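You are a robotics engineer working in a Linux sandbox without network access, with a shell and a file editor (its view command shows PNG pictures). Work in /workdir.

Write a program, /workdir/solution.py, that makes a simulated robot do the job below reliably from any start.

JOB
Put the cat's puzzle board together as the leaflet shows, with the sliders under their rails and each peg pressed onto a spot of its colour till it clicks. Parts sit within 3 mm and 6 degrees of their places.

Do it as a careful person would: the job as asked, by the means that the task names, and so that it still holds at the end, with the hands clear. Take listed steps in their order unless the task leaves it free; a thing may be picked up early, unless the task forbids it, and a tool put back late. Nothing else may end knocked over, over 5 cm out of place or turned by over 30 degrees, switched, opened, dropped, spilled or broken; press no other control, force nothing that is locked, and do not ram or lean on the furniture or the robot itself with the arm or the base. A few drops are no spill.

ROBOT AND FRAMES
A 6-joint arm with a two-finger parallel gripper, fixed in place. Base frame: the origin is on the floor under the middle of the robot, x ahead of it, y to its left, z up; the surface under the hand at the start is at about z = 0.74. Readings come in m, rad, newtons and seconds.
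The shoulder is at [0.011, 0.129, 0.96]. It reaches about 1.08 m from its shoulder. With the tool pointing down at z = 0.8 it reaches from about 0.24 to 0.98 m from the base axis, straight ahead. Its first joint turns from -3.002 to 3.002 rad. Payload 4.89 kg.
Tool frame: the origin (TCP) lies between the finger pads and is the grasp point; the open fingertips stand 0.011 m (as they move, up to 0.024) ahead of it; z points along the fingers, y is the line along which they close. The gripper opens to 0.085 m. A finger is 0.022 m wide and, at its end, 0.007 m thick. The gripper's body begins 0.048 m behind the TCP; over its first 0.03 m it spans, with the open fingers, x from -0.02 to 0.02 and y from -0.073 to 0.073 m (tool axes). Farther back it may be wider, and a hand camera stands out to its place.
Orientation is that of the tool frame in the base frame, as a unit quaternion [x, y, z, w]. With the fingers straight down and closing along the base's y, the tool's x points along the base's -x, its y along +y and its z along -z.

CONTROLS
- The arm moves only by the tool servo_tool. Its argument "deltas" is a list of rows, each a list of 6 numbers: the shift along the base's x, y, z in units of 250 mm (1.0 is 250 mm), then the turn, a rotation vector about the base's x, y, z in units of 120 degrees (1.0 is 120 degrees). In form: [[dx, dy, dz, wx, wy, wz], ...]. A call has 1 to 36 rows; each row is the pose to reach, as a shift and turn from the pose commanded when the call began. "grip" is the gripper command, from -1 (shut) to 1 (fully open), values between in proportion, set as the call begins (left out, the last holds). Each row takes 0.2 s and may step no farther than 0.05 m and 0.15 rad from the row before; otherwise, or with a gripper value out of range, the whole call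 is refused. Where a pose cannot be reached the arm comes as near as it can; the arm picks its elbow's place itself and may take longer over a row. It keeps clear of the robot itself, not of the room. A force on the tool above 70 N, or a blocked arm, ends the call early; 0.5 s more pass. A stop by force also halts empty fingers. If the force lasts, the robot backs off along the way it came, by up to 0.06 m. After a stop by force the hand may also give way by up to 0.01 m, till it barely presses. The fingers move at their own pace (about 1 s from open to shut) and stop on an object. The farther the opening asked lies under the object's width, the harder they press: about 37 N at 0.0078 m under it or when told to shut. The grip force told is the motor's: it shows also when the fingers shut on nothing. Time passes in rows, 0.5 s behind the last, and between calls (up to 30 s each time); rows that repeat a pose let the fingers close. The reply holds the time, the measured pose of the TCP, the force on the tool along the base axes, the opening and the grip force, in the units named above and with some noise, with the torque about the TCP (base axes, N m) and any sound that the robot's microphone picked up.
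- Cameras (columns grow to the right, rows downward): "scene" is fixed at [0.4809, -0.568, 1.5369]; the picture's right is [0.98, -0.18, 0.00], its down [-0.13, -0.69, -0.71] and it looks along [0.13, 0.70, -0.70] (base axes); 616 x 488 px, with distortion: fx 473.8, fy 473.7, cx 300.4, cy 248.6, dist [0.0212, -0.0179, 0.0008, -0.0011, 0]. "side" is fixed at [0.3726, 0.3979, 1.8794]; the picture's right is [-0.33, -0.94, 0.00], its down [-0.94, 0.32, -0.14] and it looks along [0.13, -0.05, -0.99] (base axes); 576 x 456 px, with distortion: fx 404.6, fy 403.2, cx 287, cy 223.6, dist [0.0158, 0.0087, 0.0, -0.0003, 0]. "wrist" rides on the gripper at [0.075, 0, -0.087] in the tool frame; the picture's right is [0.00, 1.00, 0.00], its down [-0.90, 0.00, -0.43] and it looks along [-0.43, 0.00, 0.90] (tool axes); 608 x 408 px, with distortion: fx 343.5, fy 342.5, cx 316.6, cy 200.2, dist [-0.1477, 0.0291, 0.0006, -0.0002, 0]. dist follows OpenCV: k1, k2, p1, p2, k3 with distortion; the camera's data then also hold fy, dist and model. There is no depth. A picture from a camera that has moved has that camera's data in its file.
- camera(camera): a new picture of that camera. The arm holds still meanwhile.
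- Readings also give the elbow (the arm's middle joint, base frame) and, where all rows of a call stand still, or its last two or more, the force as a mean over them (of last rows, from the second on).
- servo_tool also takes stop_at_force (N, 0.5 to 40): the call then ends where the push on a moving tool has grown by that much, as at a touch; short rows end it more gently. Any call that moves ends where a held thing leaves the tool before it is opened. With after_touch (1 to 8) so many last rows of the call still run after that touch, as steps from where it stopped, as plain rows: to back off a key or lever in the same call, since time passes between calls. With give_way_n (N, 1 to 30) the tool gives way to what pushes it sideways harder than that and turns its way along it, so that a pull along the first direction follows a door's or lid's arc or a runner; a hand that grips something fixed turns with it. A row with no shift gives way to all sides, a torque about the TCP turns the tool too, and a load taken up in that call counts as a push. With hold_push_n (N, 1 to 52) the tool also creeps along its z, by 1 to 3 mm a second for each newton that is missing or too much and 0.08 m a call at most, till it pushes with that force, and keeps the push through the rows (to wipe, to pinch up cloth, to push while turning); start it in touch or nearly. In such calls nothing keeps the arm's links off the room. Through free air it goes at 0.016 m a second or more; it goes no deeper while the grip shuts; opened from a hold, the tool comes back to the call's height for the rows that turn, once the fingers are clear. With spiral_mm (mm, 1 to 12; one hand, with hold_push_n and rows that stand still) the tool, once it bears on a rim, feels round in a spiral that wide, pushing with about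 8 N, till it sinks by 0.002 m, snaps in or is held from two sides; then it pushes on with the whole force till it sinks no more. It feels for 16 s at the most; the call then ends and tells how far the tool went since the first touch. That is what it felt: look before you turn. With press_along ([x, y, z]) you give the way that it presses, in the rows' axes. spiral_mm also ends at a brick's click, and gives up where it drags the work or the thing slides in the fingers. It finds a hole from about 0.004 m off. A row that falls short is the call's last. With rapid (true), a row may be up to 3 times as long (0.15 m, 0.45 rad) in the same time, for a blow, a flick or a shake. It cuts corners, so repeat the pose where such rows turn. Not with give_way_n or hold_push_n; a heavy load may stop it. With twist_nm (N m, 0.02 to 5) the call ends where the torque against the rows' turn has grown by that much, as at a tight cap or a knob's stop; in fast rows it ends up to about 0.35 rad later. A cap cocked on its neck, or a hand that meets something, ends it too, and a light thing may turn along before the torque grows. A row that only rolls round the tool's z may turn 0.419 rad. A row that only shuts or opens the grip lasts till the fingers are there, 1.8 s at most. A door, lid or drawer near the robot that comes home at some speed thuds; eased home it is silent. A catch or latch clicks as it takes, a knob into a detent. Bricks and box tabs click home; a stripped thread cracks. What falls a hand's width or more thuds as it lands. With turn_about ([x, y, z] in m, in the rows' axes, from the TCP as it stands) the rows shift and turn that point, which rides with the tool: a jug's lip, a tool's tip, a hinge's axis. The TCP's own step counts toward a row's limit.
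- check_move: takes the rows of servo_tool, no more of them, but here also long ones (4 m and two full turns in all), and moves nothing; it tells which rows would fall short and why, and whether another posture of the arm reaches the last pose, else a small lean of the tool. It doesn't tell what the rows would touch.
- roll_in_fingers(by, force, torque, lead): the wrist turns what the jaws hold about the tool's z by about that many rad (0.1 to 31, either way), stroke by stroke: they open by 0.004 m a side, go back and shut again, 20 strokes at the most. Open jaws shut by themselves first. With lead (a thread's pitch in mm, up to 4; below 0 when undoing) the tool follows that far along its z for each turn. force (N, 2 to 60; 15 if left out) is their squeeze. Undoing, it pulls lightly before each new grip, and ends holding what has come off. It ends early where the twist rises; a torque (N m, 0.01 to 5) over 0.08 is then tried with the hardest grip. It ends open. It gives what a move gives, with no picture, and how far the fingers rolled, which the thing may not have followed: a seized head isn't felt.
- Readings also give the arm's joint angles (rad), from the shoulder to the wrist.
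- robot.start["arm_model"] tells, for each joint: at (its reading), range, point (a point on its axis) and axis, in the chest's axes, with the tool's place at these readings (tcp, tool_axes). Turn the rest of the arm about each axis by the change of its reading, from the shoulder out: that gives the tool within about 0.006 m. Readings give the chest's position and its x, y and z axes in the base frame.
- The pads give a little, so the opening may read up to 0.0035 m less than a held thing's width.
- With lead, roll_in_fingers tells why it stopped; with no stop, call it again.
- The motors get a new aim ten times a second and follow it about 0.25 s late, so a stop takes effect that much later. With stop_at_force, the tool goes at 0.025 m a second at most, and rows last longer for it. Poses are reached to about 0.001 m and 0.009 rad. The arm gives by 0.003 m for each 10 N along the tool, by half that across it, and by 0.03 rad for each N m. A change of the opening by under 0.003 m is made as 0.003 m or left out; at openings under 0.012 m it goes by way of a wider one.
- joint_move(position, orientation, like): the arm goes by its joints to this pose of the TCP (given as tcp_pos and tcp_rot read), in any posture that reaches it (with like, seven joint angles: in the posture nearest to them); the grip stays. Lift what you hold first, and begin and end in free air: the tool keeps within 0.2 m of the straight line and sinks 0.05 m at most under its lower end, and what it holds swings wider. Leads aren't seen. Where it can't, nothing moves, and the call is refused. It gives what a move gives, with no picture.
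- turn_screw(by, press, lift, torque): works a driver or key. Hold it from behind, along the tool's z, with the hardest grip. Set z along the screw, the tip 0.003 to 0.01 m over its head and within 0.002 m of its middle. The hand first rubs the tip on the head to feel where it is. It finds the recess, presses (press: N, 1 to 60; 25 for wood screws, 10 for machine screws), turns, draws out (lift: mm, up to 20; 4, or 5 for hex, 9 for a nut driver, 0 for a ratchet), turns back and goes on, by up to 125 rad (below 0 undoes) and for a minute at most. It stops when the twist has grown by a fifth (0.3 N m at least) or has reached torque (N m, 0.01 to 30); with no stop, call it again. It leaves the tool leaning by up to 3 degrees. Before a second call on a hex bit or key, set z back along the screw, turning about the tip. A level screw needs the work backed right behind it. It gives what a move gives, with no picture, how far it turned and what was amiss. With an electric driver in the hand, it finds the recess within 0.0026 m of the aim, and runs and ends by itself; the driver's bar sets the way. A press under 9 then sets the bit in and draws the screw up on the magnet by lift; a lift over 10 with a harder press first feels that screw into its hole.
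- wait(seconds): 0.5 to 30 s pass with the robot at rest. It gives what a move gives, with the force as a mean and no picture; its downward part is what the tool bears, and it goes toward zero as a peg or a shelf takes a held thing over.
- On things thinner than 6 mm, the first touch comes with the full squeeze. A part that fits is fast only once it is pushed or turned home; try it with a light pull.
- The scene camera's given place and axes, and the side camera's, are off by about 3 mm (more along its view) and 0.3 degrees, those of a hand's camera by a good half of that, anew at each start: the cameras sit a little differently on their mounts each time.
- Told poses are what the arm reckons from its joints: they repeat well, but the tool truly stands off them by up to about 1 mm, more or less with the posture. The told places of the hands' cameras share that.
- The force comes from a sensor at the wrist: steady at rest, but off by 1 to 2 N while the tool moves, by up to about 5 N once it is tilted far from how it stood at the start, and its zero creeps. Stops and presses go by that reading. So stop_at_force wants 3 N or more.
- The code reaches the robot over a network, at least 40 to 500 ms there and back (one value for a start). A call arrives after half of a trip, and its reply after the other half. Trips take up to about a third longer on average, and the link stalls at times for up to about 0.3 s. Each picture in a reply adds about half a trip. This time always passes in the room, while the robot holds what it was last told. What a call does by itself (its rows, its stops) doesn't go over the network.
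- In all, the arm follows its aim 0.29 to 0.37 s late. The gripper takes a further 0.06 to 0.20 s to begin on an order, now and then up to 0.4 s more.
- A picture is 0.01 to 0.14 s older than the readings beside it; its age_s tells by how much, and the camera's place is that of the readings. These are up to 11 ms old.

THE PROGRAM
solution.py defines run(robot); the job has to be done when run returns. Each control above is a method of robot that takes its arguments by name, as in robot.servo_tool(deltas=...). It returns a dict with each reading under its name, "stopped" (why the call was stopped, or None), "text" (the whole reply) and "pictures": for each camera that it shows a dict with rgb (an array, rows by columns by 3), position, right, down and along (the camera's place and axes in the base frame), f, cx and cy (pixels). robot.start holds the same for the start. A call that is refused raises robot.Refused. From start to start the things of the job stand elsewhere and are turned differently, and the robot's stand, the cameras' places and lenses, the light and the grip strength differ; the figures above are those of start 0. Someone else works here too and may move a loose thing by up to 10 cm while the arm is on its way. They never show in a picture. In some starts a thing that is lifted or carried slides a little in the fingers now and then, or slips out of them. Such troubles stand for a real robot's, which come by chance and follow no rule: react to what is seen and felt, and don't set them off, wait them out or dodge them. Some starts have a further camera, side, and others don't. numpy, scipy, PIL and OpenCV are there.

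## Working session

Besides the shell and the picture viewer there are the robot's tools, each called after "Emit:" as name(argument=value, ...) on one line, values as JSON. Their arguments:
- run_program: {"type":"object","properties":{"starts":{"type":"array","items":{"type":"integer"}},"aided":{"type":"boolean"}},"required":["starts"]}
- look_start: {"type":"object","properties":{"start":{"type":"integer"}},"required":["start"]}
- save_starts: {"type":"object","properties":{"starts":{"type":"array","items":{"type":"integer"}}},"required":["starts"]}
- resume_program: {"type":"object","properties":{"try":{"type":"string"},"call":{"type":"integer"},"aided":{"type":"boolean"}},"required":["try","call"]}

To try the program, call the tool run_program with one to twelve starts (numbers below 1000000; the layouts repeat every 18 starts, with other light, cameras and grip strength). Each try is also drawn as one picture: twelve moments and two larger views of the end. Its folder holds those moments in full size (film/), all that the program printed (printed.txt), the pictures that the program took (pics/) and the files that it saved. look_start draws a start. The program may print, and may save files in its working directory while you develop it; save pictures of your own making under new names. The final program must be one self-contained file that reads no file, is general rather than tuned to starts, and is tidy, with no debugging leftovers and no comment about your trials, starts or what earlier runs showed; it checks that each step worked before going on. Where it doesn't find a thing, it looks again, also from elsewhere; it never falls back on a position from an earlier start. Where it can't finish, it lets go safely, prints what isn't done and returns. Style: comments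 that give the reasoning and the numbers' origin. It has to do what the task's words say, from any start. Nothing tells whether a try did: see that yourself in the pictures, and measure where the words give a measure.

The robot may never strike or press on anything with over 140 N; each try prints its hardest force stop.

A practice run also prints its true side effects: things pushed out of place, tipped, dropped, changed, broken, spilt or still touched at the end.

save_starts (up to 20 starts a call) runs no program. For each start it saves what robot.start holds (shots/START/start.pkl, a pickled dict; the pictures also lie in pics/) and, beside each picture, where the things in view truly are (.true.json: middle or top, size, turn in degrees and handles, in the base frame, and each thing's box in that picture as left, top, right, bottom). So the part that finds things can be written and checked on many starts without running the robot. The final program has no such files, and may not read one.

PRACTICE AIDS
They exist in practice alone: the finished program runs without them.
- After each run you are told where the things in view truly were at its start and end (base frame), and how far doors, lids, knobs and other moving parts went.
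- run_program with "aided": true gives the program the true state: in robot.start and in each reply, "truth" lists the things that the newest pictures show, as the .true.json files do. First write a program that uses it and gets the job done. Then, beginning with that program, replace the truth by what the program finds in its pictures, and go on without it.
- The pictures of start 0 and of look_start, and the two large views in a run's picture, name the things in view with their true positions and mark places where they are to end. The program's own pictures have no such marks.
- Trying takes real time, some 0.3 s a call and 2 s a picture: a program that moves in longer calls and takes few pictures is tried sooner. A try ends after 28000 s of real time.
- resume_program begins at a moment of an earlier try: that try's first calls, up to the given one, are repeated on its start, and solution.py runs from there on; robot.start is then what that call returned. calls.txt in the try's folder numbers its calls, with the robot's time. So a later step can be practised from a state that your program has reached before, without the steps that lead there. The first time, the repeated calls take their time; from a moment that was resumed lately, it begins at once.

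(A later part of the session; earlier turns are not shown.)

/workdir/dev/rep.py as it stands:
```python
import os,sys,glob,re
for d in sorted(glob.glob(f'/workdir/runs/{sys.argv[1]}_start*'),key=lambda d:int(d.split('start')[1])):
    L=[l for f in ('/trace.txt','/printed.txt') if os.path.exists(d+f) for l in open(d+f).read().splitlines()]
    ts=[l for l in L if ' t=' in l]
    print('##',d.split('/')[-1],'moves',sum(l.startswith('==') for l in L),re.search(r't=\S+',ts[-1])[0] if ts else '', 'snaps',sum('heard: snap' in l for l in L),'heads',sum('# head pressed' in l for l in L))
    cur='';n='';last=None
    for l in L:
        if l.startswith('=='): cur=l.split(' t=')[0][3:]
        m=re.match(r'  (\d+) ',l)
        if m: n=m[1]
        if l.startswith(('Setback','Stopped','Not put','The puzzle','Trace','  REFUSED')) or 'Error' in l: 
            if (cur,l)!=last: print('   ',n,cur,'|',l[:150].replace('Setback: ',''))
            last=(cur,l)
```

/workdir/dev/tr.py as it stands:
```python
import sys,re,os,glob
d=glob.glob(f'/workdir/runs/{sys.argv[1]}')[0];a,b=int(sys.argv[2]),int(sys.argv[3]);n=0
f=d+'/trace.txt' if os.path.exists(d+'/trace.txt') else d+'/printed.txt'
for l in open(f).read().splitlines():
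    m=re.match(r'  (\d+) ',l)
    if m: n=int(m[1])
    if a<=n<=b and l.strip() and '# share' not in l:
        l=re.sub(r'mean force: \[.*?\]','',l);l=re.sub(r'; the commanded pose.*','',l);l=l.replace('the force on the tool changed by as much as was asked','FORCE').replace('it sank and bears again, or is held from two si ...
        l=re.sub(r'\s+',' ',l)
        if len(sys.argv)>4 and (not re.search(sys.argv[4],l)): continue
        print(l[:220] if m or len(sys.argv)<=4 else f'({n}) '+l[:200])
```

Emit:
run_program(starts=[0,4,8,11,14,2,5,6,10,12,13,16], aided=true)

```text
start 0: the program ran to its end; ended at 1420 s after 709 calls; force stops 0; side effects: none; picture: runs/009_start0/film.png
truly, at the start (base frame, m): puzzle board middle [0.756, 0.275, 0.758], turned 95.0 degrees; red slider middle [0.635, -0.235, 0.753], turned 100.0 degrees; yellow slider middle [0.592, -0.073, 0.753], turned -174.0 degrees; blue slider middle [0.534, 0.01, 0.753], turned 111.0 degrees; stop pin middle [0.561, 0.211, 0.761], turned -42.0 degrees; notched upright middle [0.777, 0.518, 0.782], turned 13.0 degrees; notched upright middle [0.833, 0.574, 0.782], turned -147.0 degrees; notched upright middle [0.681, 0.526, 0.782], turned -60.0 degrees; green treat drum middle [0.6, 0.543, 0.759], turned -66.0 degrees; purple treat drum middle [0.668, 0.645, 0.759], turned -11.0 degrees; treat cup middle [0.589, 0.363, 0.758], turned -66.0 degrees; cup cover middle [0.681, -0.024, 0.755], turned -8.0 degrees; treat cup middle [0.511, 0.659, 0.758], turned -171.0 degrees; cup cover middle [0.556, 0.115, 0.755], turned -109.0 degrees; tall orange peg middle [0.824, 0.049, 0.75], turned -28.0 degrees; short teal peg middle [0.777, -0.183, 0.75], turned -145.0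 degrees
truly, at the end (base frame, m): puzzle board middle [0.754, 0.276, 0.758], turned 95.0 degrees; red slider middle [0.827, 0.178, 0.777], turned 95.0 degrees; yellow slider middle [0.823, 0.228, 0.777], turned -85.0 degrees; blue slider middle [0.819, 0.278, 0.777], turned 95.0 degrees; stop pin middle [0.814, 0.329, 0.768], turned -39.0 degrees; notched upright middle [0.702, 0.143, 0.789], turned -85.0 degrees; notched upright middle [0.687, 0.306, 0.789], turned -85.0 degrees; notched upright middle [0.695, 0.224, 0.789], turned -85.0 degrees; green treat drum middle [0.698, 0.183, 0.819], turned 95.0 degrees; purple treat drum middle [0.692, 0.264, 0.819], turned 95.0 degrees; treat cup middle [0.683, 0.388, 0.765], turned -60.0 degrees; cup cover middle [0.747, 0.394, 0.791], turned 27.0 degrees; treat cup middle [0.746, 0.393, 0.765], turned 164.0 degrees; cup cover middle [0.682, 0.388, 0.791], turned -89.0 degrees; tall orange peg middle [0.757, 0.215, 0.793], turned 167.0 degrees; short teal peg middle [0.748, 0.326, 0.781], turned -160.0 degrees
The puzzle is put together.

start 4: the program ran to its end; ended at 1286 s after 586 calls; force stops 0; side effects: none; picture: runs/009_start4/film.png
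truly, at the start (base frame, m): puzzle board middle [0.687, -0.153, 0.758], turned -173.0 degrees; red slider middle [0.722, -0.556, 0.753], turned 112.0 degrees; yellow slider middle [0.59, -0.572, 0.753], turned 167.0 degrees; blue slider middle [0.687, -0.429, 0.753], turned -69.0 degrees; stop pin middle [0.576, -0.307, 0.761], turned 130.0 degrees; notched upright middle [0.569, 0.138, 0.782], turned 151.0 degrees; notched upright middle [0.487, -0.026, 0.782], turned -18.0 degrees; notched upright middle [0.822, 0.193, 0.782], turned -29.0 degrees; green treat drum middle [0.864, 0.069, 0.759], turned 9.0 degrees; purple treat drum middle [0.716, 0.047, 0.759], turned -4.0 degrees; treat cup middle [0.585, 0.046, 0.758], turned -94.0 degrees; cup cover middle [0.503, -0.375, 0.755], turned -82.0 degrees; treat cup middle [0.619, 0.208, 0.758], turned -72.0 degrees; cup cover middle [0.651, -0.343, 0.755], turned -124.0 degrees; tall orange peg middle [0.576, -0.506, 0.75], turned -14.0 degrees; short teal peg middle [0.891, -0.509, 0.75], turned 122.0 degrees
truly, at the end (base frame, m): puzzle board middle [0.687, -0.152, 0.758], turned -173.0 degrees; red slider middle [0.782, -0.077, 0.777], turned -173.0 degrees; yellow slider middle [0.732, -0.083, 0.777], turned -173.0 degrees; blue slider middle [0.683, -0.089, 0.777], turned 8.0 degrees; stop pin middle [0.631, -0.095, 0.768], turned 152.0 degrees; notched upright middle [0.659, -0.22, 0.789], turned -173.0 degrees; notched upright middle [0.822, -0.201, 0.789], turned 7.0 degrees; notched upright middle [0.74, -0.21, 0.789], turned -173.0 degrees; green treat drum middle [0.781, -0.206, 0.819], turned 7.0 degrees; purple treat drum middle [0.699, -0.216, 0.82], turned 7.0 degrees; treat cup middle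 [0.577, -0.227, 0.765], turned -117.0 degrees; cup cover middle [0.57, -0.164, 0.791], turned -61.0 degrees; treat cup middle [0.57, -0.164, 0.765], turned -110.0 degrees; cup cover middle [0.577, -0.227, 0.791], turned -118.0 degrees; tall orange peg middle [0.748, -0.147, 0.793], turned 141.0 degrees; short teal peg middle [0.784, -0.143, 0.781], turned -83.0 degrees
The puzzle is put together.

start 8: the program ran to its end; ended at 1155 s after 626 calls; force stops 0; side effects: none; picture: runs/009_start8/film.png
truly, at the start (base frame, m): puzzle board middle [0.849, 0.035, 0.758], turned -94.0 degrees; red slider middle [0.752, -0.304, 0.753], turned -113.0 degrees; yellow slider middle [0.587, -0.382, 0.753], turned 120.0 degrees; blue slider middle [0.669, -0.35, 0.753], turned 165.0 degrees; stop pin middle [0.614, -0.081, 0.761], turned -91.0 degrees; notched upright middle [0.678, 0.2, 0.782], turned 61.0 degrees; notched upright middle [0.959, 0.455, 0.782], turned -8.0 degrees; notched upright middle [0.903, 0.325, 0.782], turned 50.0 degrees; green treat drum middle [0.686, 0.451, 0.759], turned 60.0 degrees; purple treat drum middle [0.878, 0.417, 0.759], turned 83.0 degrees; treat cup middle [0.57, 0.162, 0.758], turned -167.0 degrees; cup cover middle [0.832, -0.238, 0.755], turned 57.0 degrees; treat cup middle [0.768, 0.348, 0.758], turned -167.0 degrees; cup cover middle [1.026, -0.228, 0.755], turned -155.0 degrees; tall orange peg middle [0.678, -0.107, 0.75], turned -156.0 degrees; short teal peg middle [0.747, -0.184, 0.75], turned -54.0 degrees
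truly, at the end (base frame, m): puzzle board middle [0.848, 0.036, 0.758], turned -94.0 degrees; red slider middle [0.792, 0.144, 0.777], turned -94.0 degrees; yellow slider middle [0.788, 0.094, 0.777], turned 86.0 degrees; blue slider middle [0.784, 0.044, 0.777], turned -94.0 degrees; stop pin middle [0.78, -0.007, 0.768], turned -81.0 degrees; notched upright middle [0.921, 0.16, 0.789], turned 86.0 degrees; notched upright middle [0.909, -0.004, 0.789], turned -94.0 degrees; notched upright middle [0.915, 0.078, 0.789], turned 86.0 degrees; green treat drum middle [0.919, 0.12, 0.82], turned 86.0 degrees; purple treat drum middle [0.912, 0.037, 0.82], turned -94.0 degrees; treat cup middle [0.838, -0.081, 0.765], turned 175.0 degrees; cup cover middle [0.902, -0.085, 0.791], turned 67.0 degrees; treat cup middle [0.902, -0.085, 0.765], turned 160.0 degrees; cup cover middle [0.838, -0.08, 0.791], turned -159.0 degrees; tall orange peg middle [0.859, 0.171, 0.793], turned 55.0 degrees; short teal peg middle [0.857, 0.134, 0.781], turned -104.0 degrees
The puzzle is put together.

start 11: the program ran to its end; ended at 1583 s after 886 calls; force stops 0; side effects: none; picture: runs/009_start11/film.png
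truly, at the start (base frame, m): puzzle board middle [0.84, 0.05, 0.758], turned -90.0 degrees; red slider middle [0.651, -0.288, 0.753], turned 142.0 degrees; yellow slider middle [0.67, 0.037, 0.753], turned 65.0 degrees; blue slider middle [0.688, -0.206, 0.753], turned -109.0 degrees; stop pin middle [0.632, -0.138, 0.761], turned -110.0 degrees; notched upright middle [0.704, 0.27, 0.782], turned 6.0 degrees; notched upright middle [0.766, 0.559, 0.782], turned 76.0 degrees; notched upright middle [1.003, 0.366, 0.782], turned 120.0 degrees; green treat drum middle [0.715, 0.352, 0.759], turned 71.0 degrees; purple treat drum middle [0.857, 0.416, 0.759], turned 93.0 degrees; treat cup middle [0.681, 0.193, 0.758], turned 5.0 degrees; cup cover middle [0.755, -0.48, 0.755], turned 87.0 degrees; treat cup middle [0.706, 0.473, 0.758], turned 76.0 degrees; cup cover middle [1.064, -0.289, 0.755], turned 178.0 degrees; tall orange peg middle [1.01, 0.039, 0.75], turned 97.0 degrees; short teal peg middle [0.678, -0.437, 0.75], turned -11.0 degrees
truly, at the end (base frame, m): puzzle board middle [0.84, 0.05, 0.758], turned -89.0 degrees; red slider middle [0.776, 0.154, 0.777], turned 91.0 degrees; yellow slider middle [0.776, 0.102, 0.777], turned 91.0 degrees; blue slider middle [0.777, 0.052, 0.777], turned -90.0 degrees; stop pin middle [0.777, 0.001, 0.768], turned -95.0 degrees; notched upright middle [0.903, 0.179, 0.79], turned -89.0 degrees; notched upright middle [0.905, 0.014, 0.789], turned 91.0 degrees; notched upright middle [0.904, 0.096, 0.789], turned 91.0 degrees; green treat drum middle [0.916, 0.142, 0.802], turned -58.0 degrees; purple treat drum middle [0.921, 0.064, 0.801], turned 34.0 degrees; treat cup middle [0.904, -0.067, 0.765], turned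 -10.0 degrees; cup cover middle [0.841, -0.067, 0.791], turned 118.0 degrees; treat cup middle [0.84, -0.067, 0.765], turned 31.0 degrees; cup cover middle [0.904, -0.067, 0.791], turned 178.0 degrees; tall orange peg middle [0.842, 0.111, 0.793], turned 94.0 degrees; short teal peg middle [0.843, 0.0, 0.781], turned 163.0 degrees
Stopped: too many setbacks
Not put in: purple drum

start 14: the program ran to its end; ended at 1256 s after 666 calls; force stops 0; side effects: none; picture: runs/009_start14/film.png
truly, at the start (base frame, m): puzzle board middle [0.841, 0.075, 0.758], turned -91.0 degrees; red slider middle [0.932, -0.367, 0.753], turned -16.0 degrees; yellow slider middle [0.677, -0.308, 0.753], turned -133.0 degrees; blue slider middle [0.674, -0.398, 0.753], turned 52.0 degrees; stop pin middle [0.821, -0.131, 0.761], turned 81.0 degrees; notched upright middle [1.013, 0.344, 0.782], turned -78.0 degrees; notched upright middle [0.653, 0.267, 0.782], turned 115.0 degrees; notched upright middle [0.783, 0.352, 0.782], turned -96.0 degrees; green treat drum middle [0.753, 0.524, 0.759], turned 154.0 degrees; purple treat drum middle [0.67, -0.07, 0.759], turned -154.0 degrees; treat cup middle [0.685, 0.119, 0.758], turned 58.0 degrees; cup cover middle [0.888, -0.153, 0.755], turned 10.0 degrees; treat cup middle [0.683, 0.392, 0.758], turned 62.0 degrees; cup cover middle [0.772, -0.267, 0.755], turned 18.0 degrees; tall orange peg middle [0.983, -0.034, 0.75], turned 125.0 degrees; short teal peg middle [1.099, -0.216, 0.75], turned 21.0 degrees
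truly, at the end (base frame, m): puzzle board middle [0.839, 0.076, 0.758], turned -91.0 degrees; red slider middle [0.776, 0.179, 0.777], turned 89.0 degrees; yellow slider middle [0.775, 0.128, 0.777], turned -91.0 degrees; blue slider middle [0.775, 0.078, 0.777], turned 89.0 degrees; stop pin middle [0.774, 0.028, 0.768], turned 81.0 degrees; notched upright middle [0.903, 0.121, 0.789], turned -91.0 degrees; notched upright middle [0.904, 0.203, 0.789], turned 89.0 degrees; notched upright middle [0.902, 0.039, 0.789], turned -91.0 degrees; green treat drum middle [0.903, 0.162, 0.82], turned -91.0 degrees; purple treat drum middle [0.903, 0.079, 0.82], turned 90.0 degrees; treat cup middle [0.9, -0.043, 0.765], turned 42.0 degrees; cup cover middle [0.899, -0.043, 0.791], turned 10.0 degrees; treat cup middle [0.836, -0.043, 0.765], turned 32.0 degrees; cup cover middle [0.836, -0.043, 0.791], turned 32.0 degrees; tall orange peg middle [0.842, 0.212, 0.794], turned -105.0 degrees; short teal peg middle [0.841, 0.1, 0.781], turned 180.0 degrees
The puzzle is put together.

start 2: the program ran to its end; ended at 1246 s after 724 calls; force stops 0; side effects: none; picture: runs/009_start2/film.png
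truly, at the start (base frame, m): puzzle board middle [0.82, 0.061, 0.758], turned -91.0 degrees; red slider middle [0.777, -0.257, 0.753], turned 59.0 degrees; yellow slider middle [0.699, -0.19, 0.753], turned -97.0 degrees; blue slider middle [0.703, -0.464, 0.753], turned 59.0 degrees; stop pin middle [0.93, -0.216, 0.761], turned -120.0 degrees; notched upright middle [0.647, 0.291, 0.782], turned -87.0 degrees; notched upright middle [0.938, 0.304, 0.782], turned -64.0 degrees; notched upright middle [1.023, 0.248, 0.782], turned 118.0 degrees; green treat drum middle [0.841, 0.344, 0.759], turned 30.0 degrees; purple treat drum middle [0.645, 0.056, 0.759], turned -119.0 degrees; treat cup middle [0.903, 0.446, 0.758], turned -178.0 degrees; cup cover middle [0.8, -0.161, 0.755], turned -128.0 degrees; treat cup middle [0.672, 0.437, 0.758], turned 175.0 degrees; cup cover middle [0.871, -0.512, 0.755], turned 176.0 degrees; tall orange peg middle [0.995, -0.057, 0.75], turned -51.0 degrees; short teal peg middle [0.657, -0.288, 0.75], turned -125.0 degrees
truly, at the end (base frame, m): puzzle board middle [0.821, 0.056, 0.758], turned -93.0 degrees; red slider middle [0.762, 0.162, 0.777], turned 88.0 degrees; yellow slider middle [0.76, 0.112, 0.777], turned -93.0 degrees; blue slider middle [0.757, 0.061, 0.777], turned 87.0 degrees; stop pin middle [0.755, 0.011, 0.768], turned -108.0 degrees; notched upright middle [0.883, 0.017, 0.789], turned -92.0 degrees; notched upright middle [0.89, 0.181, 0.789], turned -93.0 degrees; notched upright middle [0.887, 0.098, 0.789], turned 87.0 degrees; green treat drum middle [0.888, 0.14, 0.82], turned 87.0 degrees; purple treat drum middle [0.886, 0.058, 0.82], turned 88.0 degrees; treat cup middle [0.878, -0.065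, 0.765], turned 153.0 degrees; cup cover middle [0.878, -0.065, 0.791], turned -131.0 degrees; treat cup middle [0.814, -0.062, 0.765], turned 128.0 degrees; cup cover middle [0.813, -0.062, 0.791], turned -169.0 degrees; tall orange peg middle [0.829, 0.19, 0.793], turned -124.0 degrees; short teal peg middle [0.82, 0.005, 0.781], turned 96.0 degrees
The puzzle is put together.

start 5: the program ran to its end; ended at 1135 s after 620 calls; force stops 0; side effects: none; picture: runs/009_start5/film.png
truly, at the start (base frame, m): puzzle board middle [0.824, 0.171, 0.758], turned -94.0 degrees; red slider middle [0.911, -0.336, 0.753], turned -116.0 degrees; yellow slider middle [0.677, -0.057, 0.753], turned -18.0 degrees; blue slider middle [0.811, -0.241, 0.753], turned -102.0 degrees; stop pin middle [0.634, 0.209, 0.761], turned 89.0 degrees; notched upright middle [0.913, 0.569, 0.782], turned 122.0 degrees; notched upright middle [0.78, 0.441, 0.782], turned -124.0 degrees; notched upright middle [0.735, 0.524, 0.782], turned -155.0 degrees; green treat drum middle [0.702, 0.604, 0.759], turned 32.0 degrees; purple treat drum middle [0.988, 0.471, 0.759], turned -120.0 degrees; treat cup middle [0.643, 0.363, 0.758], turned -87.0 degrees; cup cover middle [0.66, 0.139, 0.755], turned 151.0 degrees; treat cup middle [0.713, 0.45, 0.758], turned -20.0 degrees; cup cover middle [1.002, -0.128, 0.755], turned -76.0 degrees; tall orange peg middle [0.994, 0.117, 0.75], turned -49.0 degrees; short teal peg middle [0.826, -0.343, 0.75], turned 88.0 degrees
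truly, at the end (base frame, m): puzzle board middle [0.817, 0.168, 0.758], turned -93.0 degrees; red slider middle [0.76, 0.275, 0.777], turned -93.0 degrees; yellow slider middle [0.757, 0.225, 0.777], turned 87.0 degrees; blue slider middle [0.754, 0.174, 0.777], turned -94.0 degrees; stop pin middle [0.751, 0.124, 0.768], turned 86.0 degrees; notched upright middle [0.884, 0.21, 0.789], turned 87.0 degrees; notched upright middle [0.888, 0.292, 0.789], turned -93.0 degrees; notched upright middle [0.879, 0.128, 0.789], turned 86.0 degrees; green treat drum middle [0.886, 0.251, 0.819], turned 87.0 degrees; purple treat drum middle [0.881, 0.168, 0.82], turned -93.0 degrees; treat cup middle [0.809, 0.05, 0.765], turned -105.0 degrees; cup cover middle [0.872, 0.046, 0.791], turned 147.0 degrees; treat cup middle [0.873, 0.046, 0.765], turned -53.0 degrees; cup cover middle [0.808, 0.05, 0.791], turned -64.0 degrees; tall orange peg middle [0.828, 0.302, 0.793], turned -138.0 degrees; short teal peg middle [0.821, 0.192, 0.781], turned 14.0 degrees
The puzzle is put together.

start 6: the program ran to its end; ended at 1265 s after 643 calls; force stops 0; side effects: none; picture: runs/009_start6/film.png
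truly, at the start (base frame, m): puzzle board middle [0.74, 0.05, 0.758], turned -90.0 degrees; red slider middle [0.594, -0.448, 0.753], turned -37.0 degrees; yellow slider middle [0.565, -0.152, 0.753], turned 79.0 degrees; blue slider middle [0.699, -0.392, 0.753], turned -145.0 degrees; stop pin middle [0.664, -0.152, 0.761], turned 146.0 degrees; notched upright middle [0.595, 0.131, 0.782], turned -63.0 degrees; notched upright middle [0.584, 0.372, 0.782], turned 79.0 degrees; notched upright middle [0.675, 0.463, 0.782], turned 68.0 degrees; green treat drum middle [0.762, 0.511, 0.759], turned -89.0 degrees; purple treat drum middle [0.559, -0.011, 0.759], turned 35.0 degrees; treat cup middle [0.566, 0.262, 0.758], turned -167.0 degrees; cup cover middle [0.619, -0.31, 0.755], turned -30.0 degrees; treat cup middle [0.697, 0.3, 0.758], turned -20.0 degrees; cup cover middle [1.045, -0.236, 0.755], turned 149.0 degrees; tall orange peg middle [0.748, -0.278, 0.75], turned -4.0 degrees; short teal peg middle [0.523, -0.218, 0.75], turned 95.0 degrees
truly, at the end (base frame, m): puzzle board middle [0.736, 0.049, 0.758], turned -91.0 degrees; red slider middle [0.674, 0.153, 0.777], turned -91.0 degrees; yellow slider middle [0.673, 0.102, 0.777], turned 89.0 degrees; blue slider middle [0.673, 0.05, 0.777], turned -91.0 degrees; stop pin middle [0.672, 0.001, 0.768], turned 160.0 degrees; notched upright middle [0.802, 0.175, 0.789], turned -91.0 degrees; notched upright middle [0.8, 0.093, 0.789], turned 89.0 degrees; notched upright middle [0.799, 0.011, 0.789], turned 89.0 degrees; green treat drum middle [0.801, 0.135, 0.82], turned -91.0 degrees; purple treat drum middle [0.801, 0.051, 0.819], turned -91.0 degrees; treat cup middle [0.733, -0.07,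 0.765], turned 163.0 degrees; cup cover middle [0.795, -0.071, 0.791], turned -2.0 degrees; treat cup middle [0.796, -0.071, 0.765], turned -49.0 degrees; cup cover middle [0.732, -0.07, 0.791], turned 149.0 degrees; tall orange peg middle [0.738, 0.035, 0.793], turned 119.0 degrees; short teal peg middle [0.738, 0.072, 0.781], turned 12.0 degrees
The puzzle is put together.

start 10: the program ran to its end; ended at 1281 s after 679 calls; force stops 0; side effects: none; picture: runs/009_start10/film.png
truly, at the start (base frame, m): puzzle board middle [0.79, 0.0, 0.758], turned -90.0 degrees; red slider middle [0.833, -0.507, 0.753], turned -101.0 degrees; yellow slider middle [0.615, -0.212, 0.753], turned -72.0 degrees; blue slider middle [1.039, -0.406, 0.753], turned -120.0 degrees; stop pin middle [0.819, -0.201, 0.761], turned -172.0 degrees; notched upright middle [0.581, 0.077, 0.782], turned -59.0 degrees; notched upright middle [0.868, 0.221, 0.782], turned -129.0 degrees; notched upright middle [0.804, 0.301, 0.782], turned -36.0 degrees; green treat drum middle [0.988, 0.317, 0.759], turned 35.0 degrees; purple treat drum middle [0.725, 0.226, 0.759], turned -20.0 degrees; treat cup middle [0.62, 0.163, 0.758], turned -177.0 degrees; cup cover middle [0.879, -0.319, 0.755], turned 15.0 degrees; treat cup middle [0.625, 0.347, 0.758], turned -27.0 degrees; cup cover middle [0.716, -0.238, 0.755], turned -89.0 degrees; tall orange peg middle [0.931, -0.127, 0.75], turned -86.0 degrees; short teal peg middle [0.605, -0.125, 0.75], turned -124.0 degrees
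truly, at the end (base frame, m): puzzle board middle [0.787, 0.003, 0.758], turned -90.0 degrees; red slider middle [0.723, 0.106, 0.777], turned -90.0 degrees; yellow slider middle [0.724, 0.056, 0.777], turned -90.0 degrees; blue slider middle [0.724, 0.005, 0.777], turned -90.0 degrees; stop pin middle [0.724, -0.046, 0.768], turned -156.0 degrees; notched upright middle [0.851, 0.131, 0.789], turned -90.0 degrees; notched upright middle [0.851, 0.049, 0.79], turned -90.0 degrees; notched upright middle [0.852, -0.034, 0.79], turned -90.0 degrees; green treat drum middle [0.852, 0.091, 0.819], turned -90.0 degrees; purple treat drum middle [0.853, 0.009, 0.803], turned 87.0 degrees; treat cup middle [0.85, -0.114, 0.765], turned 167.0 degrees; cup cover middle [0.786, -0.115, 0.791], turned 30.0 degrees; treat cup middle [0.785, -0.115, 0.765], turned -65.0 degrees; cup cover middle [0.85, -0.114, 0.791], turned -74.0 degrees; tall orange peg middle [0.788, 0.138, 0.793], turned -91.0 degrees; short teal peg middle [0.789, 0.101, 0.782], turned -162.0 degrees
The puzzle is put together.

start 12: the program ran to its end; ended at 1063 s after 595 calls; force stops 1, the hardest at 70 N; side effects: none; picture: runs/009_start12/film.png
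truly, at the start (base frame, m): puzzle board middle [0.761, -0.063, 0.758], turned -95.0 degrees; red slider middle [0.843, -0.514, 0.753], turned 121.0 degrees; yellow slider middle [0.576, -0.025, 0.753], turned 60.0 degrees; blue slider middle [0.725, -0.534, 0.753], turned -93.0 degrees; stop pin middle [0.929, 0.024, 0.761], turned 139.0 degrees; notched upright middle [0.752, 0.313, 0.782], turned 24.0 degrees; notched upright middle [0.641, 0.264, 0.782], turned -173.0 degrees; notched upright middle [0.594, 0.375, 0.782], turned -173.0 degrees; green treat drum middle [0.699, 0.164, 0.759], turned -89.0 degrees; purple treat drum middle [0.96, 0.298, 0.759], turned 82.0 degrees; treat cup middle [0.77, 0.231, 0.758], turned -24.0 degrees; cup cover middle [0.689, -0.305, 0.755], turned -28.0 degrees; treat cup middle [0.941, 0.172, 0.758], turned -28.0 degrees; cup cover middle [0.595, -0.419, 0.755], turned 136.0 degrees; tall orange peg middle [0.999, -0.062, 0.75], turned 102.0 degrees; short teal peg middle [0.928, -0.124, 0.75], turned 0.0 degrees
truly, at the end (base frame, m): puzzle board middle [0.76, -0.063, 0.758], turned -95.0 degrees; red slider middle [0.706, 0.045, 0.777], turned 85.0 degrees; yellow slider middle [0.702, -0.005, 0.777], turned 84.0 degrees; blue slider middle [0.697, -0.055, 0.777], turned -96.0 degrees; stop pin middle [0.692, -0.105, 0.768], turned 119.0 degrees; notched upright middle [0.752, 0.313, 0.782], turned 24.0 degrees; notched upright middle [0.641, 0.264, 0.782], turned -173.0 degrees; notched upright middle [0.594, 0.375, 0.782], turned -173.0 degrees; green treat drum middle [0.699, 0.164, 0.759], turned -89.0 degrees; purple treat drum middle [0.96, 0.298, 0.759], turned 82.0 degrees; treat cup middle [0.77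, 0.231, 0.758], turned -24.0 degrees; cup cover middle [0.689, -0.305, 0.755], turned -28.0 degrees; treat cup middle [0.941, 0.172, 0.758], turned -28.0 degrees; cup cover middle [0.595, -0.419, 0.755], turned 136.0 degrees; tall orange peg middle [0.776, 0.072, 0.794], turned -132.0 degrees; short teal peg middle [0.764, -0.04, 0.781], turned 176.0 degrees
Stopped: too many setbacks
Not put in: orange peg, upright, upright, upright, purple drum, green drum, cup, cup, cover, cover

start 13: the program ran to its end; ended at 1239 s after 567 calls; force stops 0; side effects: none; picture: runs/009_start13/film.png
truly, at the start (base frame, m): puzzle board middle [0.724, -0.052, 0.758], turned 84.0 degrees; red slider middle [0.699, -0.288, 0.753], turned 8.0 degrees; yellow slider middle [0.604, -0.316, 0.753], turned -105.0 degrees; blue slider middle [0.742, -0.523, 0.753], turned 107.0 degrees; stop pin middle [0.651, 0.168, 0.761], turned -85.0 degrees; notched upright middle [0.82, 0.159, 0.782], turned 150.0 degrees; notched upright middle [0.81, 0.312, 0.782], turned 116.0 degrees; notched upright middle [0.641, 0.236, 0.782], turned 139.0 degrees; green treat drum middle [0.706, 0.311, 0.759], turned -81.0 degrees; purple treat drum middle [0.937, 0.347, 0.759], turned 17.0 degrees; treat cup middle [0.784, 0.24, 0.758], turned 65.0 degrees; cup cover middle [1.053, -0.366, 0.755], turned 179.0 degrees; treat cup middle [0.722, 0.427, 0.758], turned -111.0 degrees; cup cover middle [0.912, -0.488, 0.755], turned -129.0 degrees; tall orange peg middle [0.677, -0.407, 0.75], turned 95.0 degrees; short teal peg middle [0.867, -0.302, 0.75], turned 149.0 degrees
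truly, at the end (base frame, m): puzzle board middle [0.724, -0.053, 0.758], turned 84.0 degrees; red slider middle [0.777, -0.162, 0.777], turned 84.0 degrees; yellow slider middle [0.782, -0.112, 0.777], turned -96.0 degrees; blue slider middle [0.787, -0.061, 0.777], turned 84.0 degrees; stop pin middle [0.793, -0.012, 0.768], turned -89.0 degrees; notched upright middle [0.82, 0.159, 0.782], turned 150.0 degrees; notched upright middle [0.81, 0.312, 0.782], turned 116.0 degrees; notched upright middle [0.641, 0.236, 0.782], turned 139.0 degrees; green treat drum middle [0.706, 0.311, 0.759], turned -81.0 degrees; purple treat drum middle [0.937, 0.347, 0.759], turned 17.0 degrees; treat cup middle [0.784, 0.24, 0.758], turned 65.0 degrees; cup cover middle [1.053, -0.366, 0.755], turned 179.0 degrees; treat cup middle [0.722, 0.427, 0.758], turned -111.0 degrees; cup cover middle [0.912, -0.488, 0.755], turned -129.0 degrees; tall orange peg middle [0.677, -0.407, 0.75], turned 95.0 degrees; short teal peg middle [0.712, -0.15, 0.781], turned -137.0 degrees
Stopped: too many setbacks
Not put in: teal peg, orange peg, orange peg, orange peg, upright, upright, upright, purple drum, green drum, cup, cup, cover, cover

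start 16: the program ran to its end; ended at 982 s after 585 calls; force stops 0; side effects: none; picture: runs/009_start16/film.png
truly, at the start (base frame, m): puzzle board middle [0.766, 0.045, 0.758], turned 1.0 degrees; red slider middle [0.655, -0.271, 0.753], turned -162.0 degrees; yellow slider middle [0.673, -0.441, 0.753], turned -68.0 degrees; blue slider middle [0.845, -0.413, 0.753], turned 127.0 degrees; stop pin middle [0.868, -0.341, 0.761], turned 70.0 degrees; notched upright middle [0.889, 0.415, 0.782], turned -27.0 degrees; notched upright middle [0.859, 0.255, 0.782], turned 92.0 degrees; notched upright middle [0.655, 0.379, 0.782], turned 105.0 degrees; green treat drum middle [0.793, 0.4, 0.759], turned -10.0 degrees; purple treat drum middle [0.746, 0.212, 0.759], turned -26.0 degrees; treat cup middle [0.632, 0.24, 0.758], turned 26.0 degrees; cup cover middle [1.013, -0.302, 0.755], turned 150.0 degrees; treat cup middle [0.767, 0.297, 0.758], turned 169.0 degrees; cup cover middle [0.739, -0.241, 0.755], turned -101.0 degrees; tall orange peg middle [0.689, -0.15, 0.75], turned -30.0 degrees; short teal peg middle [0.917, -0.326, 0.75], turned 61.0 degrees
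truly, at the end (base frame, m): puzzle board middle [0.763, 0.044, 0.758], turned 0.0 degrees; red slider middle [0.661, -0.021, 0.777], turned -179.0 degrees; yellow slider middle [0.712, -0.02, 0.777], turned 1.0 degrees; blue slider middle [0.762, -0.02, 0.777], turned -179.0 degrees; stop pin middle [0.812, -0.019, 0.768], turned 85.0 degrees; notched upright middle [0.799, 0.109, 0.789], turned -180.0 degrees; notched upright middle [0.635, 0.107, 0.789], turned 1.0 degrees; notched upright middle [0.717, 0.108, 0.789], turned 1.0 degrees; green treat drum middle [0.677, 0.107, 0.819], turned 0.0 degrees; purple treat drum middle [0.757, 0.108, 0.819], turned 0.0 degrees; treat cup middle [0.881, 0.107, 0.765], turned 12.0 degrees; cup cover middle [0.881, 0.043, 0.791], turned 150.0 degrees; treat cup middle [0.882, 0.043, 0.765], turned 110.0 degrees; cup cover middle [0.88, 0.107, 0.791], turned -70.0 degrees; tall orange peg middle [0.629, 0.045, 0.793], turned 168.0 degrees; short teal peg middle [0.813, 0.047, 0.781], turned -140.0 degrees
The puzzle is put together.
```

```bash
cd /workdir/dev; python rep.py 009 | cut -c1-130 | head -120
```

```text
## 009_start0 moves 34 t=1419.9 snaps 6 heads 0
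    52 yellow slider | the jaws didn't get the yellow slider
    110 blue slider | the blue slider doesn't sit in its place
    280 teal peg | stopped in row 7: the held thing left the tool; the commanded pose is now the measured one
    451 orange peg | stopped in row 13: the held thing left the tool; the commanded pose is now the measured one
    608 cup | the cup is no longer where it was
    709 cover | The puzzle is put together.
## 009_start2 moves 34 t=1245.7 snaps 6 heads 1
    153 teal peg | the teal peg doesn't sit in its place
    209 teal peg | the teal peg meets nothing at its place
    684 cover | stopped in row 5: the held thing left the tool; the commanded pose is now the measured one
    724 cover | The puzzle is put together.
## 009_start4 moves 28 t=1285.9 snaps 6 heads 0
    586 cover | The puzzle is put together.
## 009_start5 moves 30 t=1134.7 snaps 6 heads 0
    50 yellow slider | the jaws didn't get the yellow slider
    620 cover | The puzzle is put together.
## 009_start6 moves 31 t=1265.0 snaps 6 heads 0
    64 yellow slider | the yellow slider doesn't sit in its place
    643 cover | The puzzle is put together.
## 009_start8 moves 28 t=1154.5 snaps 6 heads 0
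    54 red slider | the jaws didn't get the red slider
    626 cover | The puzzle is put together.
## 009_start10 moves 33 t=1280.6 snaps 6 heads 0
    133 teal peg | the jaws didn't get the teal peg
    318 orange peg | stopped in row 1: the held thing left the tool; the commanded pose is now the measured one
    679 cover | The puzzle is put together.
## 009_start11 moves 33 t=1582.7 snaps 6 heads 0
    50 yellow slider | the jaws didn't get the yellow slider
    319 orange peg | the orange peg is no longer where it was
    714 purple drum | no purple drum can be found
    794 purple drum | no purple drum can be got at
    885 purple drum | Stopped: too many setbacks
    886 purple drum | Not put in: purple drum
    886 purple drum | Stopped: too many setbacks
    886 purple drum | Not put in: purple drum
## 009_start12 moves 31 t=1062.9 snaps 5 heads 1
    65 yellow slider | the yellow slider doesn't sit in its place
    386 orange peg | the orange peg is no longer where it was
    567 orange peg | the jaws didn't get the orange peg
    594 orange peg | Stopped: too many setbacks
    595 orange peg | Not put in: orange peg, upright, upright, upright, purple drum, green drum, cup, cup, cover, cover
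    595 orange peg | Stopped: too many setbacks
    595 orange peg | Not put in: orange peg, upright, upright, upright, purple drum, green drum, cup, cup, cover, cover
## 009_start13 moves 13 t=1238.5 snaps 2 heads 1
    236 teal peg | the teal peg is no longer where it was
    275 teal peg | the teal peg doesn't sit in its place
    301 teal peg | no teal peg can be found
    566 teal peg | Stopped: too many setbacks
    567 teal peg | Not put in: teal peg, orange peg, orange peg, orange peg, upright, upright, upright, purple drum, green drum, c
    567 teal peg | Stopped: too many setbacks
    567 teal peg | Not put in: teal peg, orange peg, orange peg, orange peg, upright, upright, upright, purple drum, green drum, c
## 009_start14 moves 33 t=1255.5 snaps 6 heads 0
    51 yellow slider | the jaws didn't get the yellow slider
    529 green drum | stopped in row 10: the held thing left the tool; the commanded pose is now the measured one
    666 cover | The puzzle is put together.
## 009_start16 moves 28 t=981.8 snaps 6 heads 0
    27 red slider | the jaws didn't get the red slider
    585 cover | The puzzle is put together.
```

```bash
cd /workdir/dev; sed -i "s/and l.strip() and '# share' not in l/and l.strip() and '# presence' not in l and not re.match(r'  # new .* 0\\\\.[0-5]\\\\d? \\\\S+ \\\\S+\$',l)/" tr.py; python tr.py 009_start0 44 54;python tr.py 009_start16 20 29; python tr.py 009_start0 103 111;  python tr.py 009_start6 55 65
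```

```text
 44 t=114.2 rows 22 {grip: 1.0} p=[592.4 -73.6 851.3] F=[0.5, -0.4, -0.9] o=85.2/0.1 
 45 t=115.3 rows 1 {grip: 1.0} p=[592.5 -73.3 851.1] F=[0.5, -0.2, -0.9] o=85.2/0.0 
 46 t=116.7 rows 2 p=[592.5 -73.4 846.9] F=[0.3, -0.8, -0.5] o=85.2/0.1 
 47 picture
 # pick yellow slider d=[-0.2 -1. 0. ] r=[ 0. 0. -0.3]
 48 t=119.5 rows 1 {grip: -0.32} p=[592.5 -73.4 846.9] F=[0.2, -0.6, -0.5] o=29.3/0.1 
 49 t=120.8 rows 2 p=[592.3 -73.3 795.9] F=[-0.5, -0.7, 0.2] o=29.3/0.1 
 50 t=122.6 rows 4 {saf: 7} p=[592.2 -74. 777.4] F=[0.0, 0.1, -0.3] o=29.3/0.0 
 51 t=124.4 rows 1 {grip: -1.0} p=[592.2 -74. 777.4] F=[-0.1, 0.5, -0.3] o=0.0/28.0 
 52 t=126.1 rows 1 {grip: -0.32} p=[592.2 -74. 777.4] F=[0.0, 0.5, 0.0] o=28.8/0.0 
Setback: the jaws didnt get the yellow slider
 53 t=128.1 rows 5 p=[591.9 -73.8 877.8] F=[0.2, 0.1, -0.1] o=28.8/0.0 
 54 t=131.6 rows 12 {grip: 1.0} p=[733.3 332.5 941.7] F=[-0.2, -1.0, -0.4] o=85.2/0.0 
 20 t=48.6 rows 14 {grip: 1.0} p=[ 653.1 -271.8 851. ] F=[-0.1, 0.3, 0.1] o=85.3/0.1 
 21 t=49.7 rows 2 p=[ 653. -271.5 847.2] F=[-0.1, 0.0, 0.1] o=85.3/0.1 
 22 picture
 # pick red slider d=[ 0.8 0.8 -0. ] r=[0. 0. 0.2]
 23 t=51.6 rows 1 {grip: -0.32} p=[ 653. -271.5 847.3] F=[-0.1, -0.1, 0.1] o=29.5/0.1 
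 24 t=52.7 rows 2 p=[ 654.2 -271.3 795.8] F=[-0.2, 0.0, 0.5] o=29.5/0.1 
 25 t=54.2 rows 4 {saf: 7} p=[ 654.2 -271.3 777.5] F=[0.0, 0.0, 0.3] o=29.5/0.1 
 26 t=55.6 rows 1 {grip: -1.0} p=[ 654.2 -271.3 777.5] F=[0.1, -0.2, 0.0] o=0.0/33.6 
 27 t=56.9 rows 1 {grip: -0.32} p=[ 654.1 -271.3 777.5] F=[0.0, -0.3, 0.3] o=28.8/0.0 
Setback: the jaws didnt get the red slider
 28 t=58.5 rows 5 p=[ 654.1 -271.4 877.5] F=[-0.1, -0.2, -0.3] o=28.8/0.0 
 29 t=61.8 rows 12 {grip: 1.0} p=[741.5 103.2 942.2] F=[-0.6, -0.4, -0.3] o=84.8/0.2 
 103 t=225.7 rows 1 {grip: -0.31} p=[817.3 318.1 803. ] F=[-0.2, -0.4, -0.4] o=29.5/0.0 
 104 t=227.0 rows 2 p=[817.2 318.2 827.2] F=[0.0, -0.1, -1.1] o=29.5/0.0 
 105 t=228.4 rows 2 p=[817.1 318.1 863.7] F=[0.1, -0.6, -0.9] o=29.5/0.1 
 106 t=230.4 rows 5 {grip: 1.0} p=[812.9 323.2 877.2] F=[-0.1, -0.3, -0.5] o=85.2/0.0 
 107 t=231.8 rows 2 p=[812.1 323.4 862.1] F=[0.0, -0.7, -0.5] o=85.2/0.0 
 108 picture
 109 t=236.3 rows 15 {grip: 1.0} p=[813.1 313.2 861.9] F=[0.3, -0.1, -0.5] o=85.2/0.1 
 110 picture
 # board d=[ 0. -0.1 0. ] r=[0. 0. 0.1] 0.97 431.0
Setback: the blue slider doesnt sit in its place
 111 t=238.6 rows 4 p=[812.5 312.8 940.2] F=[-0.7, 0.2, -0.4] o=85.2/0.1 
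 55 t=121.0 rows 1 p=[676.8 -41.1 802.5] F=[0.6, 0.1, -0.2] o=17.9/42.0 
 56 t=122.7 rows 22 {saf: 6} p=[676.6 -31.7 802.3] F=[0.3, 0.2, 0.0] o=17.9/42.0 row 4: FORCE
 # slid d=[ -0.5 -133. 0.2] r=[0. 0. 0.]
 57 t=124.3 rows 1 {grip: -0.3} p=[676.6 -31.6 802.4] F=[0.0, 0.4, 0.2] o=29.6/0.1 
 58 t=125.7 rows 2 p=[676.2 -31.5 827. ] F=[0.3, -0.6, -0.2] o=29.6/0.0 
 59 t=127.1 rows 2 p=[676.5 -31.5 863.7] F=[0.8, -0.1, 0.1] o=29.6/0.1 
 60 t=128.8 rows 4 {grip: 1.0} p=[672.1 -26.4 880.9] F=[0.6, -0.7, -0.1] o=85.3/0.1 
 61 t=130.2 rows 2 p=[672. -25.5 862.2] F=[0.6, -0.4, -0.2] o=85.3/0.0 
 62 picture
 63 t=134.8 rows 15 {grip: 1.0} p=[671.9 -37. 862.4] F=[0.4, 0.6, 0.2] o=85.3/0.1 
 64 picture
 # board d=[-0.4 0.2 0. ] r=[ 0. 0. -0.1] 1.0 435.0
Setback: the yellow slider doesnt sit in its place
 65 t=137.1 rows 4 p=[671.5 -36.9 940.6] F=[0.6, 0.1, -0.1] o=85.3/0.2 
```

```bash
cd /workdir; ls; ls runs | tail -30; wc -l dev/src/*.py; cat dev/build.sh
```

```text
dev
pics
runs
shots
solution.py
start0
006_start17
006_start2
006_start4
006_start5
006_start6
006_start7
006_start9
007_start17
008_start0
008_start1
008_start11
008_start14
008_start15
008_start3
008_start4
008_start7
008_start8
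008_start9
009_start0
009_start10
009_start11
009_start12
009_start13
009_start14
009_start16
009_start2
009_start4
009_start5
009_start6
009_start8
   79 dev/src/a_geometry.py
  259 dev/src/b_shapes.py
  282 dev/src/c_vision.py
  325 dev/src/d_world.py
  183 dev/src/e_arm.py
  165 dev/src/f_plan.py
  372 dev/src/g_job.py
 1665 total
#!/bin/sh
cd /workdir/dev
if [ "$1" = final ]; then cat src/*.py | grep -v '^ *note(' > ../solution.py; else cat src/*.py debug.py > ../solution.py; fi
python -c "import ast;ast.parse(open('/workdir/solution.py').read())" && wc -l ../solution.py
```

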